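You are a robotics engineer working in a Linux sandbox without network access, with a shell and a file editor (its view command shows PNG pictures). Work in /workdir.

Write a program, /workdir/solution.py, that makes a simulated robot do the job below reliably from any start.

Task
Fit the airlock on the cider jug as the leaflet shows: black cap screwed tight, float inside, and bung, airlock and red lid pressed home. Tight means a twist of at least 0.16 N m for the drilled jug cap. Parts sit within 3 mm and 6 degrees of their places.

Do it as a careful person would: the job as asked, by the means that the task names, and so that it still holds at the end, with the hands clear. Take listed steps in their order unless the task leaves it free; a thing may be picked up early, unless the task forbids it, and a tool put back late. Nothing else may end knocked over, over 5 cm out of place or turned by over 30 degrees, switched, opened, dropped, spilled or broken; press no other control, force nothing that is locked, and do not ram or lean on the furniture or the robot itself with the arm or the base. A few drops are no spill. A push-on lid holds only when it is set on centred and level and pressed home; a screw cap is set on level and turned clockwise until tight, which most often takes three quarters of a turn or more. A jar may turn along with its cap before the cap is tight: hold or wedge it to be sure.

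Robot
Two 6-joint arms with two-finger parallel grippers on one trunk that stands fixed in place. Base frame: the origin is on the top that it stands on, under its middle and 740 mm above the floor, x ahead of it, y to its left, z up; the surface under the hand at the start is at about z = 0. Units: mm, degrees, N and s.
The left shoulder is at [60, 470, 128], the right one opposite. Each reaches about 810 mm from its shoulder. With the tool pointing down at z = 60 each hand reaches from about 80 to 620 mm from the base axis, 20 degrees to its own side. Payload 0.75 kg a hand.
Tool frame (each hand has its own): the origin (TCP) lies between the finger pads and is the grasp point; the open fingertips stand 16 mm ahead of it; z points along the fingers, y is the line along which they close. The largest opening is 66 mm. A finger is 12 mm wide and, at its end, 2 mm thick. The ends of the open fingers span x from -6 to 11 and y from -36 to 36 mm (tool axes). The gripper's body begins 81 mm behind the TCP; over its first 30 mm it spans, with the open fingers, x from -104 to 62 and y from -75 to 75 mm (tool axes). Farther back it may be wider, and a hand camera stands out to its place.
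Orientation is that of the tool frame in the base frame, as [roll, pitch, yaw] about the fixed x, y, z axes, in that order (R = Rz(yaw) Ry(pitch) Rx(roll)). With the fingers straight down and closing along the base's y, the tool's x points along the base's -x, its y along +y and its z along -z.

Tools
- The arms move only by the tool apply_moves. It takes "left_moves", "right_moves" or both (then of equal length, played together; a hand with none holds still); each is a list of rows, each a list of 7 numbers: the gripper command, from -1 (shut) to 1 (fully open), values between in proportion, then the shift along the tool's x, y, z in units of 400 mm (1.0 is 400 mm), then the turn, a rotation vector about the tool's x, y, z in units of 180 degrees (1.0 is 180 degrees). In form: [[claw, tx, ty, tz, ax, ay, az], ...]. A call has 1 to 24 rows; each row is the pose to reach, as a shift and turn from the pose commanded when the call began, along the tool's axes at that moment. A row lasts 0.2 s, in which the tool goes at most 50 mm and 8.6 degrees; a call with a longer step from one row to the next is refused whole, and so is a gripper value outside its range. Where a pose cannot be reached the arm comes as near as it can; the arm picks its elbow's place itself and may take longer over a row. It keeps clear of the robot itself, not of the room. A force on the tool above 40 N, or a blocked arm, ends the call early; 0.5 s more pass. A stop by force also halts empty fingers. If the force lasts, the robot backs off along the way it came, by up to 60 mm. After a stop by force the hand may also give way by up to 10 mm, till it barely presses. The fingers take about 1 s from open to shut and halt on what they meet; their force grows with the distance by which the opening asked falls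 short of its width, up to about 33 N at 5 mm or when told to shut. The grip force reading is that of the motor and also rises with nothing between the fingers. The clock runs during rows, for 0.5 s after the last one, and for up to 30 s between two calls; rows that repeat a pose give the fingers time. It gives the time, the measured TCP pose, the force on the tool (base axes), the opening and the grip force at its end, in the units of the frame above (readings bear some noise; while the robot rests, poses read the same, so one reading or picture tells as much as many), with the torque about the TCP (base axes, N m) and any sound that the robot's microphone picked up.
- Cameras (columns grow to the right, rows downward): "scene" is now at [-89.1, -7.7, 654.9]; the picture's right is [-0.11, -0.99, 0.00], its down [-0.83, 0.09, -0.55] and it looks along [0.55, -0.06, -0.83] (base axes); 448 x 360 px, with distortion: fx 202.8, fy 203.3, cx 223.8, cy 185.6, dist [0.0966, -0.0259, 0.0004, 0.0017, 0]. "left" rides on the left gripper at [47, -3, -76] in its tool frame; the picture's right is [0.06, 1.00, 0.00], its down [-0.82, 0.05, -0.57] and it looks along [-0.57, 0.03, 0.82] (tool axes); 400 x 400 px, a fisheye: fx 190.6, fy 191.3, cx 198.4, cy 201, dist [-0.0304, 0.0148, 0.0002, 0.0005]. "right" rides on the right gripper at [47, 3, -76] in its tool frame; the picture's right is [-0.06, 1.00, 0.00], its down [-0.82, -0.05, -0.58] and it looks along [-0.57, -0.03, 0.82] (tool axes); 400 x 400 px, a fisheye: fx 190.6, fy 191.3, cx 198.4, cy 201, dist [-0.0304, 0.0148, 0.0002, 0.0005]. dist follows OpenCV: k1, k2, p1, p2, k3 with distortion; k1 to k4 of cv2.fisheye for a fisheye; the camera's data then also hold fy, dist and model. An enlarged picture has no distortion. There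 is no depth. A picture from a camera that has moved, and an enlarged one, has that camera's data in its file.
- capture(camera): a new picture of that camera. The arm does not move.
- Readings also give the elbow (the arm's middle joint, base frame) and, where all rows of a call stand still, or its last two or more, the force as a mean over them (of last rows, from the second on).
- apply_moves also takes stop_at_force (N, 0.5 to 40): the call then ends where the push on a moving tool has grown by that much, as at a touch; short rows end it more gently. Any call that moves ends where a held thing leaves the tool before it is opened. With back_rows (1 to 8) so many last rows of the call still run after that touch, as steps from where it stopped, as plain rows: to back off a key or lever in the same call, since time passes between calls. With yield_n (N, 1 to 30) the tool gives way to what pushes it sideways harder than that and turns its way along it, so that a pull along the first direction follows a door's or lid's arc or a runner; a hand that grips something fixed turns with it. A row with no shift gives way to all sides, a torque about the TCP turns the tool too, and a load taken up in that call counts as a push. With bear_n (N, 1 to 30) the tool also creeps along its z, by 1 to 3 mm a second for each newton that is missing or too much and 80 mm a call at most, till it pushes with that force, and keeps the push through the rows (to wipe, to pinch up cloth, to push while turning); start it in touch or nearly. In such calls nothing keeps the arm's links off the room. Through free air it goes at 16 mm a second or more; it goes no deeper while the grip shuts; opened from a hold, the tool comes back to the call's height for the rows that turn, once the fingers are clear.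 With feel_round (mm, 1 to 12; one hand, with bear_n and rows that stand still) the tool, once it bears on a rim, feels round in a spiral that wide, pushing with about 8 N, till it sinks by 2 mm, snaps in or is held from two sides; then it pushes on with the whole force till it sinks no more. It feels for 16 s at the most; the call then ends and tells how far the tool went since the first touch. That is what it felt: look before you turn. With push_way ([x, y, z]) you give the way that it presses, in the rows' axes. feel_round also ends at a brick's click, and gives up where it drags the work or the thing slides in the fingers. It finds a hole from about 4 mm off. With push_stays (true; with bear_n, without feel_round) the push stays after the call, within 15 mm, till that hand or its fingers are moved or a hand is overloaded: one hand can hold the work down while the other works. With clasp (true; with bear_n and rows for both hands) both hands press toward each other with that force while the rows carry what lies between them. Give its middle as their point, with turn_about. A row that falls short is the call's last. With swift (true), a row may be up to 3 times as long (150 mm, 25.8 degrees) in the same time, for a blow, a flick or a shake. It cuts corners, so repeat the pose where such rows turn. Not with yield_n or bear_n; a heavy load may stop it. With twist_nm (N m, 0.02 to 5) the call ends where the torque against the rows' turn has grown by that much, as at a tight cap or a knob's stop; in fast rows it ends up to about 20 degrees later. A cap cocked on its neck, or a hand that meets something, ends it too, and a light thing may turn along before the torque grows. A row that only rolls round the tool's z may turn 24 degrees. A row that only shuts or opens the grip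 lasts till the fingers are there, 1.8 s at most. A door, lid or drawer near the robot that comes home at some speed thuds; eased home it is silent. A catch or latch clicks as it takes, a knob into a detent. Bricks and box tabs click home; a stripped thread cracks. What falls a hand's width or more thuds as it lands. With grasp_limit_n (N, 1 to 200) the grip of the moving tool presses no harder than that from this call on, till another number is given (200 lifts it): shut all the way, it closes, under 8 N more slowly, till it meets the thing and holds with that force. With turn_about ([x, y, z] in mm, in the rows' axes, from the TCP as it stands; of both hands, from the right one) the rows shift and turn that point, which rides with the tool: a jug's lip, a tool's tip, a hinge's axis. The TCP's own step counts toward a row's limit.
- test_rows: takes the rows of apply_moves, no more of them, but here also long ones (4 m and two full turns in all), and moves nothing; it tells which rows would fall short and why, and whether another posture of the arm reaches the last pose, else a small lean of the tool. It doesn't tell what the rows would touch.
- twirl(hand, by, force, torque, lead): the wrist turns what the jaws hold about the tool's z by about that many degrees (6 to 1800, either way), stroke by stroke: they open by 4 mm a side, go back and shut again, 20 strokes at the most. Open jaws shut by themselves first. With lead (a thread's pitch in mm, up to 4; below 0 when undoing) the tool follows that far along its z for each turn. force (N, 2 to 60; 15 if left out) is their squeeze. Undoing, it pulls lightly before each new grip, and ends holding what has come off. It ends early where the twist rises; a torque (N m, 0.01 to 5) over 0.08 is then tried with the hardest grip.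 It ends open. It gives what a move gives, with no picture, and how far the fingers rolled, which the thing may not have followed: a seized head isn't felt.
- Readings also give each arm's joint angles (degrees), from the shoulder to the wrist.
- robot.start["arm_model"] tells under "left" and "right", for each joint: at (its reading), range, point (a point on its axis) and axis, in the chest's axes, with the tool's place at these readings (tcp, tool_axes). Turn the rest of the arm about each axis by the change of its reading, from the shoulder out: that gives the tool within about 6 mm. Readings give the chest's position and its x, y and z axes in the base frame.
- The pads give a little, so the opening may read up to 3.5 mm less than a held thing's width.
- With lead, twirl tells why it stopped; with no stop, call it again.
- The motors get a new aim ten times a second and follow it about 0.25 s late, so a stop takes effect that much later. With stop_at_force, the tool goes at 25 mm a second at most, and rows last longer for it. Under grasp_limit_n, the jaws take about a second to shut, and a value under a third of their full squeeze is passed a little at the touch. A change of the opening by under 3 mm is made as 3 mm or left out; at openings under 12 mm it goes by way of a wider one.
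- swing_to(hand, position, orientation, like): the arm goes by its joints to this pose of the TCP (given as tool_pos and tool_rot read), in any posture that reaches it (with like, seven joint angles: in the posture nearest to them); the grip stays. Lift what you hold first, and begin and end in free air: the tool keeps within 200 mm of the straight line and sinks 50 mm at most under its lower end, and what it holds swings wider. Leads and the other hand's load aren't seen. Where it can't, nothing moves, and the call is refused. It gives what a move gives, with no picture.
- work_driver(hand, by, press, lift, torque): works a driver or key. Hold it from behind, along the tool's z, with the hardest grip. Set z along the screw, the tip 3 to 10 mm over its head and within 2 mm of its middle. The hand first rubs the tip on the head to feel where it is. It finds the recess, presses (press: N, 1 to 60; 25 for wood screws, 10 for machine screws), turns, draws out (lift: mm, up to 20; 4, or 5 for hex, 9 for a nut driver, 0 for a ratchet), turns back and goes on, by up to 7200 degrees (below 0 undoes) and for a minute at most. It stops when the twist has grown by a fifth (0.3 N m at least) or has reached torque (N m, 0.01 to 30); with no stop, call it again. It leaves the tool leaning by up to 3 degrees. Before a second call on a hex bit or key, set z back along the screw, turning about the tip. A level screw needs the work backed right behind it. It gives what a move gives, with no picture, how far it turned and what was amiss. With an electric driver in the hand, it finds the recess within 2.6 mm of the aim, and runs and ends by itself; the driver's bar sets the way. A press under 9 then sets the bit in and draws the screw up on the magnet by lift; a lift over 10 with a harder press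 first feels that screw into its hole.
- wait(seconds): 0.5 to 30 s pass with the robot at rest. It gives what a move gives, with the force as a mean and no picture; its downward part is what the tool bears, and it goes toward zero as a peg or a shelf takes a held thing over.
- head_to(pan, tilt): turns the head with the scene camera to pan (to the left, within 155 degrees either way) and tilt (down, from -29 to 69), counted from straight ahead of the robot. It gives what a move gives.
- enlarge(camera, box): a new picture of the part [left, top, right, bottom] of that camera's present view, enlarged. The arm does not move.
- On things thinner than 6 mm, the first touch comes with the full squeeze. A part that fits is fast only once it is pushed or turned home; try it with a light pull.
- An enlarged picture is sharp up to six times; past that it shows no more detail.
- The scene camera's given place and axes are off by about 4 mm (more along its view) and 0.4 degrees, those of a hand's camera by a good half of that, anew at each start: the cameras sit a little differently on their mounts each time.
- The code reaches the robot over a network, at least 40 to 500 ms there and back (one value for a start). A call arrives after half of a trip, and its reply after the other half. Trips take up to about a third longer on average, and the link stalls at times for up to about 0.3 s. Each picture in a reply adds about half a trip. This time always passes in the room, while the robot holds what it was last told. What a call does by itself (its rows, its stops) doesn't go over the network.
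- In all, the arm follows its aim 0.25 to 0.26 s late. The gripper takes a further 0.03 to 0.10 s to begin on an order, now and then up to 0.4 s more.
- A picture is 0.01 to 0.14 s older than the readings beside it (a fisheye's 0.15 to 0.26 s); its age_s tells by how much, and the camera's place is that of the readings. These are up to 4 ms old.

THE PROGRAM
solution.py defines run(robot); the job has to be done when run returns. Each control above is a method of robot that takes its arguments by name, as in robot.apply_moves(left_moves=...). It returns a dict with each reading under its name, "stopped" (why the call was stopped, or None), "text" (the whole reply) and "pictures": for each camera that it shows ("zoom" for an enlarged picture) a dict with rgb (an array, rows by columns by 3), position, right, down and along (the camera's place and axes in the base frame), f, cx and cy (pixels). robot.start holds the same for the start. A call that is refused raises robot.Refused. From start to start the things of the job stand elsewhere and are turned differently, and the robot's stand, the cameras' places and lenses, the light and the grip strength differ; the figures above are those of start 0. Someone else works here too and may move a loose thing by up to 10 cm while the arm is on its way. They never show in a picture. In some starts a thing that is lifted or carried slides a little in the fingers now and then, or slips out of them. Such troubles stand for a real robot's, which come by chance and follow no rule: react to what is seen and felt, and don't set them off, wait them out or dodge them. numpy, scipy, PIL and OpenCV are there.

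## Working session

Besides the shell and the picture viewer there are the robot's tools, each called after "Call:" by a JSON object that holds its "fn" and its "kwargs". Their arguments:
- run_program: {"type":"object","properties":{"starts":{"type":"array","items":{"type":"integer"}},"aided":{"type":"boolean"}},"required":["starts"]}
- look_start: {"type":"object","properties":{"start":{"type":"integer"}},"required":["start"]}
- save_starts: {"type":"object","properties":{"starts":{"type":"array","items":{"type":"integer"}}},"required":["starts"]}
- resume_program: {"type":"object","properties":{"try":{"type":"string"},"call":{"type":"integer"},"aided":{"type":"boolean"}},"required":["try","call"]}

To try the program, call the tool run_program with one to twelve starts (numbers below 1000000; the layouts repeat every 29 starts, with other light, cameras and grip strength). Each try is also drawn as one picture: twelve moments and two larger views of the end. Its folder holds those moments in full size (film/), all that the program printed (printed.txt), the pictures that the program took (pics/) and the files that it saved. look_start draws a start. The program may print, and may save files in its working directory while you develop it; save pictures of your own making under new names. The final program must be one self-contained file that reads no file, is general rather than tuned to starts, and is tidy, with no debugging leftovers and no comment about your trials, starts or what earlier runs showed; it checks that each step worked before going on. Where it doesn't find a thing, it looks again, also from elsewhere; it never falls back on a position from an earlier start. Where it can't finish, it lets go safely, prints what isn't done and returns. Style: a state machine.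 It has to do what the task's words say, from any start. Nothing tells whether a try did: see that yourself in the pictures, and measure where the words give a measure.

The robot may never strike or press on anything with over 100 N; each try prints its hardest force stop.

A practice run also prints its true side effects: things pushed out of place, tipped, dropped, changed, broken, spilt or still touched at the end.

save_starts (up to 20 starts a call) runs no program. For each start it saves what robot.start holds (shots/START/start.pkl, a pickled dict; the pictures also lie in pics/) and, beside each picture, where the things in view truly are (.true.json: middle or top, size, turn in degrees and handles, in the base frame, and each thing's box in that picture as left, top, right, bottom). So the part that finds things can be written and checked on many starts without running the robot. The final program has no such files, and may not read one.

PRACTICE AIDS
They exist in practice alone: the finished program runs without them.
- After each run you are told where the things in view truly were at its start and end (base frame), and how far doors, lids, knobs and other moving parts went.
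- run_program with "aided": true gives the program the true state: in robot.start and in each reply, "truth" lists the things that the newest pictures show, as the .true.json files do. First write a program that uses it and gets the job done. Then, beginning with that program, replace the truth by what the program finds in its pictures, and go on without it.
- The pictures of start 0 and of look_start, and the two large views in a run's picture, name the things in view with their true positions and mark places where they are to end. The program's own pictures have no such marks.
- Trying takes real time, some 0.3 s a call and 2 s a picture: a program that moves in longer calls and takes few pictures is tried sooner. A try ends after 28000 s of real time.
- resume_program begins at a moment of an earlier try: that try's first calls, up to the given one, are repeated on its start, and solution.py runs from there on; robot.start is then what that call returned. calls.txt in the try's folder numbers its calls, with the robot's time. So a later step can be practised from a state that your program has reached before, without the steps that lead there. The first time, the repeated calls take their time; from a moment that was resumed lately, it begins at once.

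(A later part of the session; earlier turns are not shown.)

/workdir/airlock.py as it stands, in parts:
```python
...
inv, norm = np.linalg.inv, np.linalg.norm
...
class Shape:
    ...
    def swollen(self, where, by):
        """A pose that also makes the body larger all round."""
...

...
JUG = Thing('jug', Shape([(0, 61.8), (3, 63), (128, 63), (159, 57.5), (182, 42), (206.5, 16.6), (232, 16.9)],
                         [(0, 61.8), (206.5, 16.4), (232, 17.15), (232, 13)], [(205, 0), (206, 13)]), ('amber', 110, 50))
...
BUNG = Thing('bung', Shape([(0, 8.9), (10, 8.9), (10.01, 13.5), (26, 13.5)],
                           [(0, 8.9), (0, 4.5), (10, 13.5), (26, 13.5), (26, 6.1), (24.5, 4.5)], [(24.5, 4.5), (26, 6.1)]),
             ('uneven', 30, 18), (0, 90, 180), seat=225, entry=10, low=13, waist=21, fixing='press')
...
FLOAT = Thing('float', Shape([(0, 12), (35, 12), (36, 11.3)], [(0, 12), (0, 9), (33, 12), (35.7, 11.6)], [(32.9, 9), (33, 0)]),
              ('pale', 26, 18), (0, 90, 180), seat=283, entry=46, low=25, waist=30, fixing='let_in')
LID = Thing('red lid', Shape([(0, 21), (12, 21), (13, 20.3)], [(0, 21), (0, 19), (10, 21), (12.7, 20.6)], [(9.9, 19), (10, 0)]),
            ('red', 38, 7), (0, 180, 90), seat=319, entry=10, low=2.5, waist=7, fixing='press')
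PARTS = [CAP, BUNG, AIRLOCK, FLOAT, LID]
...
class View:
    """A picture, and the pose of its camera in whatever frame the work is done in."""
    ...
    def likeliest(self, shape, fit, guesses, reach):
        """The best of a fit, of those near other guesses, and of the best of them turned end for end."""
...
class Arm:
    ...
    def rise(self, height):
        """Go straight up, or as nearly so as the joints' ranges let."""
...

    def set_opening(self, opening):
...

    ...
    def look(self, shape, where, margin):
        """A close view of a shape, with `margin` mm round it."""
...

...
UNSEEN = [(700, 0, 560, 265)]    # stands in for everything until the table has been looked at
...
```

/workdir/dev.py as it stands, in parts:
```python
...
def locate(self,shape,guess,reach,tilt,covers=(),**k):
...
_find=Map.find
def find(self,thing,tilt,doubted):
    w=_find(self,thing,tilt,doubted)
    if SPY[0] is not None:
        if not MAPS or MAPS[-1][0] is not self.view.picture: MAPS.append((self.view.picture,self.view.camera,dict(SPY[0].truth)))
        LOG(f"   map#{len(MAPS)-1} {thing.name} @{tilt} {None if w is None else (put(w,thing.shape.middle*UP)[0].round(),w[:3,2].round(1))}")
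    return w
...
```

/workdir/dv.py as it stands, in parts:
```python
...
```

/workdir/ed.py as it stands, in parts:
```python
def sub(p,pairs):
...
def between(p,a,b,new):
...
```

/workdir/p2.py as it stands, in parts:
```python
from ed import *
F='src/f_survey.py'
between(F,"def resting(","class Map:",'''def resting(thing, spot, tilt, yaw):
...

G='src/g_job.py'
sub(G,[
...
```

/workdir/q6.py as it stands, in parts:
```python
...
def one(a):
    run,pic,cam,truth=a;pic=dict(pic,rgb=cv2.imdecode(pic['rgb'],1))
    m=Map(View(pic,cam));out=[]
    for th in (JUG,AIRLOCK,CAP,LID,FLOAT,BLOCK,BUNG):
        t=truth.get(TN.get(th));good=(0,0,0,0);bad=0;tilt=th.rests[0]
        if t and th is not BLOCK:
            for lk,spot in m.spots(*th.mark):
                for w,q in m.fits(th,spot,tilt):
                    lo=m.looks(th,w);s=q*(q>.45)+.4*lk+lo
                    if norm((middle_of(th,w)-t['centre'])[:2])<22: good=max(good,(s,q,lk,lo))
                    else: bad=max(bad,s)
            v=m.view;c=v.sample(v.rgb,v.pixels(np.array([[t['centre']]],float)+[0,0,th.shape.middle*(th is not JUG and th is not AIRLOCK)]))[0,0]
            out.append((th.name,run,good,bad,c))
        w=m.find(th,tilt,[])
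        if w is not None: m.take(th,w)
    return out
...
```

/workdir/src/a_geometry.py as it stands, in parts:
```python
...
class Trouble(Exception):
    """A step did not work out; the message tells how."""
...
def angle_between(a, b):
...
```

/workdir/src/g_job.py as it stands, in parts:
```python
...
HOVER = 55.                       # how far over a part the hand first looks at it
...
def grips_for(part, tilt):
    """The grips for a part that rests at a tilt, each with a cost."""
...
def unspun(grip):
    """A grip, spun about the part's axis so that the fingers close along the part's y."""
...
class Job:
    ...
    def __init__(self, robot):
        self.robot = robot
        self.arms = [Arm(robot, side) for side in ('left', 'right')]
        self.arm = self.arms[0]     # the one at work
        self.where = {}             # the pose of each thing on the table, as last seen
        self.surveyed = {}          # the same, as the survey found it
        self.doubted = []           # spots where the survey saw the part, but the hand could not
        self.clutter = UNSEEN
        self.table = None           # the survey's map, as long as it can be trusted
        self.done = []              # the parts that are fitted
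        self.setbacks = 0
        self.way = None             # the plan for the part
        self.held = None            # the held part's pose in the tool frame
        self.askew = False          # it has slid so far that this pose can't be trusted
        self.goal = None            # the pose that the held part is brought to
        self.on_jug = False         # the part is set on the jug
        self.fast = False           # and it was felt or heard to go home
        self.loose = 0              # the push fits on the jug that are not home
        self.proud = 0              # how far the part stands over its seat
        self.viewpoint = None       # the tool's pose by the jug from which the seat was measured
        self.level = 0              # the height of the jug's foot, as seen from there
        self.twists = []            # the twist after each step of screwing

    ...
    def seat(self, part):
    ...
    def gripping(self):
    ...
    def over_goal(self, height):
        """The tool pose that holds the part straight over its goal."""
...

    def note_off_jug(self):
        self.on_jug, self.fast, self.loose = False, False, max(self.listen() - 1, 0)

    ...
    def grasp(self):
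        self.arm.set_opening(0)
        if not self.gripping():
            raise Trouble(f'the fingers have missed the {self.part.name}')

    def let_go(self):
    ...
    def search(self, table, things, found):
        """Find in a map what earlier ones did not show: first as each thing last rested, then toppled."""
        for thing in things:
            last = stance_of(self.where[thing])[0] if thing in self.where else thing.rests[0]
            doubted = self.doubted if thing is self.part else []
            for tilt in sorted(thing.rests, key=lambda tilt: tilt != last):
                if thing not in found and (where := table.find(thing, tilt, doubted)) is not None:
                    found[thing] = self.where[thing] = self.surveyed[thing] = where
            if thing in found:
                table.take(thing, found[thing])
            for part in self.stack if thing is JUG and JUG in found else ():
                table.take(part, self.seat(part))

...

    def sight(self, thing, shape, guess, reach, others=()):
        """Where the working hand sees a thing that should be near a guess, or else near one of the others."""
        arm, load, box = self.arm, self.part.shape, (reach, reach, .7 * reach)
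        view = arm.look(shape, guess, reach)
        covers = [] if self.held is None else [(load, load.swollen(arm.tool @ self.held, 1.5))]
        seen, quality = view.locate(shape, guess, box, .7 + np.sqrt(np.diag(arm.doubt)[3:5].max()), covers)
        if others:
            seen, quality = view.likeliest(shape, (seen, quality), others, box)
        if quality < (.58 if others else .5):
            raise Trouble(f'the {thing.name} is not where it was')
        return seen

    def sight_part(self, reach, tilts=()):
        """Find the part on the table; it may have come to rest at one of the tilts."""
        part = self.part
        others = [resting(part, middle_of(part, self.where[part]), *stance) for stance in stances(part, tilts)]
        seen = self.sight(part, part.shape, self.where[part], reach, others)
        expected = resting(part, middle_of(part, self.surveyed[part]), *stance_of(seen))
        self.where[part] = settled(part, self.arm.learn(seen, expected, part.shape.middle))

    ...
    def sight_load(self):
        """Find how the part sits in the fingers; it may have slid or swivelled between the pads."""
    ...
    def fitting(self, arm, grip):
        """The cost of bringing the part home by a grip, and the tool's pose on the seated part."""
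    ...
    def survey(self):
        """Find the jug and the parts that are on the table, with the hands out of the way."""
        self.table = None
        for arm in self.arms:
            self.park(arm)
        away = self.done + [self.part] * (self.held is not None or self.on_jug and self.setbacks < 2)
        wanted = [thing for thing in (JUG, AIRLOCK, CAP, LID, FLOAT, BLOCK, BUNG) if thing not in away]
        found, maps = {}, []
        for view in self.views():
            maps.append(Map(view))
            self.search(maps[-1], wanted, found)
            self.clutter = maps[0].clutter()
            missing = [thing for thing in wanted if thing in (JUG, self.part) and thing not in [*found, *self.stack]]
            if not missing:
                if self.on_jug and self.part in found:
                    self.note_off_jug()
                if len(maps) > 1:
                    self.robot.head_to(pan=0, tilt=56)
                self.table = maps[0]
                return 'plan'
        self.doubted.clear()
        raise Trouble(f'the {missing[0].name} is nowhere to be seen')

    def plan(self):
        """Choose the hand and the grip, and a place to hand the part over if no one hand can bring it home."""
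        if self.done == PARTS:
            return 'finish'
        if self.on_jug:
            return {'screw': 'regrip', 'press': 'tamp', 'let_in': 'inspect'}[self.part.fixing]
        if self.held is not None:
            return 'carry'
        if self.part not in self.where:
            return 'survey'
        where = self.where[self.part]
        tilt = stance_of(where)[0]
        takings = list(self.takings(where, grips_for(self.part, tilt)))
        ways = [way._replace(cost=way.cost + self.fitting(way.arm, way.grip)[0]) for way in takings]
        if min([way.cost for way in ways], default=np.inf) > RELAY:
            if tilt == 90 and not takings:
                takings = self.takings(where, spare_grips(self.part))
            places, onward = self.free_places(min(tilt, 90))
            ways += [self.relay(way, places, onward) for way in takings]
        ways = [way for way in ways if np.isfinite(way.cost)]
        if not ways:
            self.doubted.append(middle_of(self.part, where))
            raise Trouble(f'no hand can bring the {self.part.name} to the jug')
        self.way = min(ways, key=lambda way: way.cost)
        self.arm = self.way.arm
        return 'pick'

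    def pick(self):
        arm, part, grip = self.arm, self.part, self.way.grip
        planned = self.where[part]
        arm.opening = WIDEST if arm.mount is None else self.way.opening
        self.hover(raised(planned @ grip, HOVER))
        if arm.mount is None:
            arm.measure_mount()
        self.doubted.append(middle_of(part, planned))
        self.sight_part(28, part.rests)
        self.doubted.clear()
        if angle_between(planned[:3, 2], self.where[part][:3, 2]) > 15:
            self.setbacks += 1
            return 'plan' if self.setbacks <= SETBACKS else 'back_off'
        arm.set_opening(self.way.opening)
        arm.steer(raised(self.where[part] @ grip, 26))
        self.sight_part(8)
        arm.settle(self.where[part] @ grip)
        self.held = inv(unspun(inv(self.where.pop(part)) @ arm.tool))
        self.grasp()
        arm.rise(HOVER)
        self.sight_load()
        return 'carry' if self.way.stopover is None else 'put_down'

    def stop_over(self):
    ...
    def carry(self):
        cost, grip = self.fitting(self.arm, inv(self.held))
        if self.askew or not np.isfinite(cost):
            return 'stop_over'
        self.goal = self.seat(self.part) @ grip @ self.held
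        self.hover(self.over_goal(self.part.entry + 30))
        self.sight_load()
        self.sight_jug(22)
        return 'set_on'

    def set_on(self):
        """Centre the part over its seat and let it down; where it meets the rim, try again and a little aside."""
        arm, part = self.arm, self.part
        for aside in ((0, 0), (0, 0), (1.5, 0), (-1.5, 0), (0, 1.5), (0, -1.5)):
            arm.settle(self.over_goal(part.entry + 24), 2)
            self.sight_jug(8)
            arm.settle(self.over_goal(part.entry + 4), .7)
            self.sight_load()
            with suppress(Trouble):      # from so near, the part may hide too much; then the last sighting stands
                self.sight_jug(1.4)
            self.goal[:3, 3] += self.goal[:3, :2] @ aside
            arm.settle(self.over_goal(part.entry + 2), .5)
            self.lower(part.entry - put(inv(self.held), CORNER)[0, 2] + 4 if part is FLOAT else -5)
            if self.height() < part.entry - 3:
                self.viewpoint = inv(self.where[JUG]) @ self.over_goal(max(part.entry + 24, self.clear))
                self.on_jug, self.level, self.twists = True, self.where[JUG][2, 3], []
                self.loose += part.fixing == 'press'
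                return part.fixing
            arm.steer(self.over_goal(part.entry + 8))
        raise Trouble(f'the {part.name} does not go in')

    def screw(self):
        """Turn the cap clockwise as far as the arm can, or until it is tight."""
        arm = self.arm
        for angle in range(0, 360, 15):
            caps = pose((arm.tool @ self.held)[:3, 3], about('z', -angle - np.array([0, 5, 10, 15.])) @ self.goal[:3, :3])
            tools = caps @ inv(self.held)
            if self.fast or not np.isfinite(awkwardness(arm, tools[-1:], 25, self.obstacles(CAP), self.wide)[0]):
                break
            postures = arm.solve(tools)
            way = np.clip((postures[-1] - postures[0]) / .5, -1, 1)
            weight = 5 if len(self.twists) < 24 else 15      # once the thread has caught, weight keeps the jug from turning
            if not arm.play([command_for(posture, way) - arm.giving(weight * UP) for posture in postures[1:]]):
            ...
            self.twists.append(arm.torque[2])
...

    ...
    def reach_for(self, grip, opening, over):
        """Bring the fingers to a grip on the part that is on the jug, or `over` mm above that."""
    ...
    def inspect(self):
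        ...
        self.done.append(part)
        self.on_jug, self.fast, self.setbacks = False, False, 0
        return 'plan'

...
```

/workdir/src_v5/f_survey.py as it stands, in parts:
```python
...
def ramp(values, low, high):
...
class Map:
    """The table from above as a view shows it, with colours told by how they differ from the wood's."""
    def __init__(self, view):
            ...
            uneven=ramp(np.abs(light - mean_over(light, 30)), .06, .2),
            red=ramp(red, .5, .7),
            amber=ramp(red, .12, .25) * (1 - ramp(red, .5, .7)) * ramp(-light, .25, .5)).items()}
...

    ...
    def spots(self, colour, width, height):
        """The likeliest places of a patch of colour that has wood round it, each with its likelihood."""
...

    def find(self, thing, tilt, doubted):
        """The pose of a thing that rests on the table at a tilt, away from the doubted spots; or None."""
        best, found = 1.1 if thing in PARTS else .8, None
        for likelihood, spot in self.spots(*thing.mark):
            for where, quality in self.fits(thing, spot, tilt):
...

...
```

```bash
cd /workdir && python3 - <<'E'
from ed import *
sub('src/f_survey.py',[
("red=ramp(red, .5, .7),","red=ramp(red, .05, .2) * ramp(2 * red + blue, .35, .6),"),
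("""    def find(self, thing, tilt, doubted):
        \"\"\"The pose of a thing that rests on the table at a tilt, away from the doubted spots; or None.\"\"\"
        best, found = 1.1 if thing in PARTS else .8, None
""","""    def find(self, thing, tilt, doubted, slack):
        \"\"\"The pose of a thing that rests on the table at a tilt, away from the doubted spots; or None.\"\"\"
        best, found = (1.1 if thing in PARTS else .8) - slack, None
"""),
])
sub('src/g_job.py',[
("        self.clutter = UNSEEN\n","        self.slack = 0              # how much fainter a find will do, after surveys in vain\n        self.clutter = UNSEEN\n"),
("        self.viewpoint = None       # the tool's pose by the jug from which the seat was measured\n",
 "        self.viewpoint = None       # the tool's pose by the jug from which the part's seat is measured\n"),
("""    def note_off_jug(self):
""","""    def note_viewpoint(self):
        self.viewpoint = inv(self.where[JUG]) @ self.over_goal(max(self.part.entry + 24, self.clear))
        self.level = self.where[JUG][2, 3]

    def note_on_jug(self):
        self.on_jug, self.twists = True, []
        self.loose += self.part.fixing == 'press'

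    def note_off_jug(self):
"""),
("""        self.arm.set_opening(0)
        if not self.gripping():
            raise""","""        self.arm.set_opening(0)
        if not self.gripping() or self.part is not BUNG and self.arm.gap < self.width - 5:
            self.held = None
            raise"""),
("""            doubted = self.doubted if thing is self.part else []
""","""            doubted, slack = self.doubted * (thing is self.part), self.slack * (thing in (JUG, self.part))
"""),
("table.find(thing, tilt, doubted))","table.find(thing, tilt, doubted, slack))"),
("""        if angle_between(planned[:3, 2], self.where[part][:3, 2]) > 15:
""","""        if angle_between(planned[:3, 2], self.where[part][:3, 2]) > 15 or norm((planned - self.where[part])[:3, 3]) > 30:
"""),
("""        self.grasp()
        arm.rise(HOVER)
        self.sight_load()
""","""        self.grasp()
        self.slack = 0
        arm.rise(HOVER)
        self.sight_load()
"""),
("""        self.goal = self.seat(self.part) @ grip @ self.held
""","""        self.goal = self.seat(self.part) @ grip @ self.held
        self.note_viewpoint()
"""),
("""                self.viewpoint = inv(self.where[JUG]) @ self.over_goal(max(part.entry + 24, self.clear))
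                self.on_jug, self.level, self.twists = True, self.where[JUG][2, 3], []
                self.loose += part.fixing == 'press'
""","""                self.note_viewpoint()
                self.note_on_jug()
"""),
("""    def screw(self):
""","""    def retake(self):
        \"\"\"A part that slipped from the fingers may have stayed on the jug. If it isn't in, lift it off again.\"\"\"
        arm, part = self.arm, self.part
        if part is not FLOAT:
            ways = [(cost, *self.fitting(arm, grip)) for cost, grip in grips_for(part, 0)]
            _, cost, grip = min(ways, key=lambda way: way[0] + way[1])
            if not np.isfinite(cost):
                raise Trouble('the top of the jug is out of reach')
            self.proud = part.entry / 2
            self.reach_for(grip, self.wide, 0)
            self.grasp()
            self.note_viewpoint()
            if self.proud > part.entry - 3:
                self.held = inv(unspun(inv(self.held)))
                arm.rise(30)
                return 'carry'
        self.note_on_jug()
        return part.fixing

    def screw(self):
"""),
("""        self.on_jug, self.fast, self.setbacks = False, False, 0
""","""        self.on_jug, self.fast, self.viewpoint, self.setbacks, self.slack = False, False, None, 0, 0
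"""),
])
between('src/g_job.py',"    def sight(self, thing","    def sight_part",'''    def sight(self, thing, shape, guess, reach, others=()):
        """Where the working hand sees a thing that should be near a guess, or else near one of the others.

        Where the guess is a rough one, a second, wider look may follow; that has to show the thing clearly.
        """
        arm, load = self.arm, self.part.shape
        for reach, least in [(reach, .58 if others else .5)] + [(reach + 20, .7)] * (reach >= 10):
            view, box = arm.look(shape, guess, reach), (reach, reach, .7 * reach)
            covers = [] if self.held is None else [(load, load.swollen(arm.tool @ self.held, 1.5))]
            seen, quality = view.locate(shape, guess, box, .7 + np.sqrt(np.diag(arm.doubt)[3:5].max()), covers)
            if others:
                seen, quality = view.likeliest(shape, (seen, quality), others, box)
            if quality > least:
                return seen
        raise Trouble(f'the {thing.name} is not where it was')

''')
between('src/g_job.py',"            missing = [thing for thing in wanted if","    def plan(self)",'''            missing = [thing for thing in wanted if thing in (JUG, self.part) and thing not in found]
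            if not missing:
                break
        if len(maps) > 1:
            self.robot.head_to(pan=0, tilt=56)
        if JUG in found:
            self.table = maps[0]
            if self.on_jug and self.part in found:
                self.note_off_jug()
            if self.on_jug or not missing:
                return 'plan'
        self.doubted, self.slack = [], min(self.slack + .1, .3)
        if JUG in found and self.viewpoint is not None:
            return 'retake'
        raise Trouble(f'the {missing[0].name} is nowhere to be seen')

''')
sub('dev.py',[("def find(self,thing,tilt,doubted):\n    w=_find(self,thing,tilt,doubted)","def find(self,thing,tilt,doubted,slack=0):\n    w=_find(self,thing,tilt,doubted,slack)")])
E
./build.sh; sed -i 's/m.find(th,tilt,\[\])/m.find(th,tilt,[],0)/' q6.py t11.py
python3 - <<'E'
from dv import *
M=pickle.load(open('maps0.pkl','rb'));R=[]
for run,pic,cam,truth in M:
    m=Map(View(dict(pic,rgb=cv2.imdecode(pic['rgb'],1)),cam));c=np.array(truth['airlock lid']['centre']);s=list(m.spots(*LID.mark))
    R.append((max([a for a,b in s if norm((b-c)[:2])<22],default=0),max([a for a,b in s if norm((b-c)[:2])>22],default=0),len(s),run))
for r in sorted(R)[:4]: print(r)
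print(sorted(R,key=lambda r:-r[1])[:4])
E
```

```text
(np.float32(0.7844235), 0, 1, '026_start201')
(np.float32(0.91664326), 0, 1, '025_start194')
(np.float32(0.91849905), 0, 1, '023_start167')
(np.float32(0.9250458), 0, 1, '022_start165')
[(np.float32(0.9515546), np.float32(0.5251171), 2, '022_start162'), (np.float32(0.9545092), np.float32(0.39948124), 2, '025_start191'), (np.float32(0.9496284), 0, 1, '021_start151'), (np.float32(0.93328065), 0, 1, '021_start153')]
```

```bash
cd /workdir; ls; cat build.sh; wc -l src/*.py airlock.py; cat exp_dev.py; cat exp_drop.py; cat dev.py
```

```text
__pycache__
a.txt
airlock.py
an1.py
an2.py
an3.py
an4.py
an5.py
an6.py
an7.py
an8.py
b.txt
b1.py
b2.py
b3.py
build.sh
calib.py
crowns.pkl
dev.py
dv.py
ed.py
exp_dev.py
exp_drop.py
exp_full.py
exp_tiles.py
fits.py
kin.py
lag.py
lag2.py
lag3.py
lm.py
maps0.pkl
mc.py
mc0.pkl
mc0.py
mc2.py
mc_a.txt
mc_b.txt
mont.py
p1.py
p2.py
pics
pl.py
q1.py
q2.py
q3.py
q4.py
q5.py
q6.py
raw.py
rep.sh
runs
seq.pkl
shapes0.py
shots
solution.py
src
src_v1
src_v2
src_v3
src_v4
src_v5
start0
summ.py
sv0.py
sv1.py
sv2.py
sv3.py
sv4.py
t1.py
t10.py
t11.py
t12.py
t13.py
t14.py
t2.py
t3.py
t5.py
t6.py
t7.py
t8.out
t8.pkl
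t8.py
t9.py
tr.py
vis.py
#!/bin/sh
cd /workdir && cat src/[a-z]_*.py > airlock.py && python3 -m py_compile airlock.py
    87 src/a_geometry.py
   106 src/b_shapes.py
   159 src/c_vision.py
   241 src/d_arm.py
    72 src/e_room.py
   158 src/f_survey.py
   633 src/g_job.py
  1456 airlock.py
  2912 total
import sys; sys.path.insert(0,'/workdir')
from dev import *
def run(robot):
    job=Job(Spy(robot));SPY[0]=job.robot
    instrument(job)
    try: job.run()
    finally: save(job)
import sys; sys.path.insert(0,'/workdir')
from dev import *
def run(robot):
    job=Job(Spy(robot));SPY[0]=job.robot
    instrument(job)
    rnd=np.random.default_rng(int(abs(robot.start['left_tool_pos'][0])*10)+SEED)
    dropped=set();state=[None]
    _carry=Job.carry;_play=Arm.play
    def carry(s):
        state[0]='carry'
        try: return _carry(s)
        finally: state[0]=None
    def play(a,postures):
        if state[0]=='carry' and a is job.arm and job.part not in dropped and job.held is not None:
            dropped.add(job.part)
            k=int(rnd.uniform(0,DEPTH)*len(postures))
            if k: _play(a,postures[:k])
            a.opening=job.wide;_play(a,[a.aim]);a.opening=0;_play(a,[a.aim])
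            LOG(f'   DROPPED {job.part.name} from {a.tool[:3,3].round()}',True)
            postures=postures[k:]
        return _play(a,postures)
    Job.carry=carry;Arm.play=play
    try: job.run()
    finally: save(job)
SEED=2;DEPTH=.8
"""development harness: logging, overlays, truth survey, checkpoints"""
import sys,pickle,time,os
import airlock
from dv import *
LINES=[]
def LOG(t,loud=False):
    LINES.append(t)
    if loud: print(t)
class Spy:
    def __init__(s,robot,n=0):
        s.r=robot;s.start=robot.start;s.Refused=robot.Refused;s.n=n;s.log=[];s.truth={};s.note(robot.start)
    def note(s,rep):
        for t in rep.get('truth') or []:
            o=s.truth.get(t['name'])
            if o and t['name']!='scrumpy bottle' and (t['centre'][2]<130 and o['centre'][2]<130 and abs(t['centre'][2]-o['centre'][2])<3 and norm(np.array(t['centre'])-o['centre'])>12): LOG(f"   MOVED c{s.n} {t['name']} {o['centre']}->{t['centre']}",True)
            s.truth[t['name']]=t
        if rep.get('clock') is not None: s.clock=rep['clock']
    def __getattr__(s,name):
        f=getattr(s.r,name)
        def g(**k):
            rep=f(**k);s.n+=1;s.note(rep)
            s.log.append((s.n,name,k,{a:b for a,b in rep.items() if a not in('pictures','text')}))
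            if rep.get('stopped'): LOG(f'   !! call {s.n} stopped: '+str(rep['stopped']),True)
            if rep.get('heard'): LOG(f"   !! call {s.n} heard {rep['heard']}",rep['heard']!='snap')
            return rep
        return g
FITS=[];SPY=[None]
def shape_name(shape):
    for t in [JUG,*PARTS]:
        if t.shape is shape: return t.name
    return 'neck' if shape is IN_STACK[JUG] else 'crown' if shape is IN_STACK[FLOAT] else 'other'
_locate=View.locate
def locate(self,shape,guess,reach,tilt,covers=(),**k):
    T,q=_locate(self,shape,guess,reach,tilt,covers,**k)
    d=put(T,shape.middle*UP)[0]-put(guess,shape.middle*UP)[0]
    if SPY[0] is not None:
        LOG(f'   fit#{len(FITS)} c{SPY[0].n} {shape_name(shape)} q={q:.2f} shift {d.round(1)} tilt {np.degrees(T[:3,2]-guess[:3,2]).round(1)}')
        FITS.append(dict(n=SPY[0].n,pic=self.picture,camera=self.camera,name=shape_name(shape),guess=guess,T=T,q=q,truth=dict(SPY[0].truth),reach=reach,tilt=tilt,squash=k.get('squash',1),covers=[(shape_name(a),b) for a,b in covers]))
    return T,q
View.locate=locate
def packed(pic): return dict(pic,rgb=cv2.imencode('.png',pic['rgb'])[1])
def save(job):
    P={}
    def pk(p): return P.setdefault(id(p),packed(p)) if id(p) not in P else P[id(p)]
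    pickle.dump(dict(fits=[dict(f,pic=pk(f['pic'])) for f in FITS],calls=job.robot.log,maps=[(pk(a),b,c) for a,b,c in MAPS],watch=[(pk(w[0]),*w[1:]) for w in WATCH if w[-1]>.4]),open('log.pkl','wb'));open('log.txt','w').write('\n'.join(LINES)+'\n')
MAPS=[]
_find=Map.find
def find(self,thing,tilt,doubted,slack=0):
    w=_find(self,thing,tilt,doubted,slack)
    if SPY[0] is not None:
        if not MAPS or MAPS[-1][0] is not self.view.picture: MAPS.append((self.view.picture,self.view.camera,dict(SPY[0].truth)))
        LOG(f"   map#{len(MAPS)-1} {thing.name} @{tilt} {None if w is None else (put(w,thing.shape.middle*UP)[0].round(),w[:3,2].round(1))}")
    return w
Map.find=find
_gained=Map.gained
WATCH=[]
def gained(self,colour,earlier,spot,reach):
    g=_gained(self,colour,earlier,spot,reach)
    if SPY[0] is not None:
        LOG(f'   watch#{len(WATCH)} c{SPY[0].n} {g:.2f}');WATCH.append((self.view.picture,len(MAPS)-1,spot,SPY[0].truth.get('cider jug'),g))
    return g
Map.gained=gained
STATES=[];CP=[False]
def instrument(job):
    import inspect as I
    src=I.getsource(Job);names=[l.split('def ')[1].split('(')[0] for l in src[src.index('# the states'):].split('\n') if l.startswith('    def ') and l.endswith('(self):')]
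    def wrap(name,f):
        def g(s):
            a=s.arm
            if CP[0]: checkpoint(s,name)
            LOG(f"> {name:9s} {s.part.name[-4:]} {a.side[0]} c{s.robot.n} t{s.robot.clock:.0f} gap {a.gap} F {a.force} q {a.joints.round(0)}"+(f" off {(a.tool@s.held-s.goal)[:3,3].round(1)}" if s.held is not None and s.goal is not None else ''))
            try: r=f(s)
            except Exception as e:
                LOG(f'   TROUBLE {name} c{s.robot.n}: {e!r}');raise
            finally:
                if name=='inspect': LOG(f'   proud {s.proud:.1f}')
                if name=='screw': LOG(f'   twists {len(s.twists)} {np.round(s.twists[-6:],2)} proud {s.proud:.1f}')
            return r
        return g
    for n in names: setattr(Job,n,wrap(n,getattr(Job,n)))
class Pickler(pickle.Pickler):
    def persistent_id(s,o):
        if isinstance(o,Spy): return 'spy'
        if isinstance(o,Thing): return o.name
def checkpoint(job,state):
    with open(f'cp_{job.robot.n:03d}_{state}.pkl','wb') as f: Pickler(f).dump((job.__dict__,state,job.robot.n,job.robot.start,job.robot.truth))
def restore(cls,robot,path):
    spy=Spy(robot);SPY[0]=spy
    class U(pickle.Unpickler):
        def persistent_load(s,i): return spy if i=='spy' else {t.name:t for t in [JUG,BLOCK,*PARTS]}[i]
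    job=cls.__new__(cls);job.__dict__,state,spy.n,spy.start,spy.truth=U(open(path,'rb')).load()
    return job,state
def truth_survey(job):
    for n,t in job.robot.truth.items():
        if n in NAMES and NAMES[n] not in job.done:
            T=truepose(t);th=NAMES[n];job.where[th]=job.surveyed[th]=resting(th,put(T,th.shape.middle*UP)[0],T[:3,2])
    job.clutter=[]
    for n,t in job.robot.truth.items():
        c=np.array(t['centre'])
        if n=='airlock block': job.clutter.append((c[0],c[1],48,26))
        if n=='scrumpy bottle': job.clutter.append((c[0],c[1],40,250))
        if n=='leaflet':
            R=about('z',t['yaw'])
            for a in np.arange(-180,181,45): job.clutter+=[(*(c+R@[a,-56,0])[:2],42,110),(*(c+R@[a,0,0])[:2],50,265)]
```

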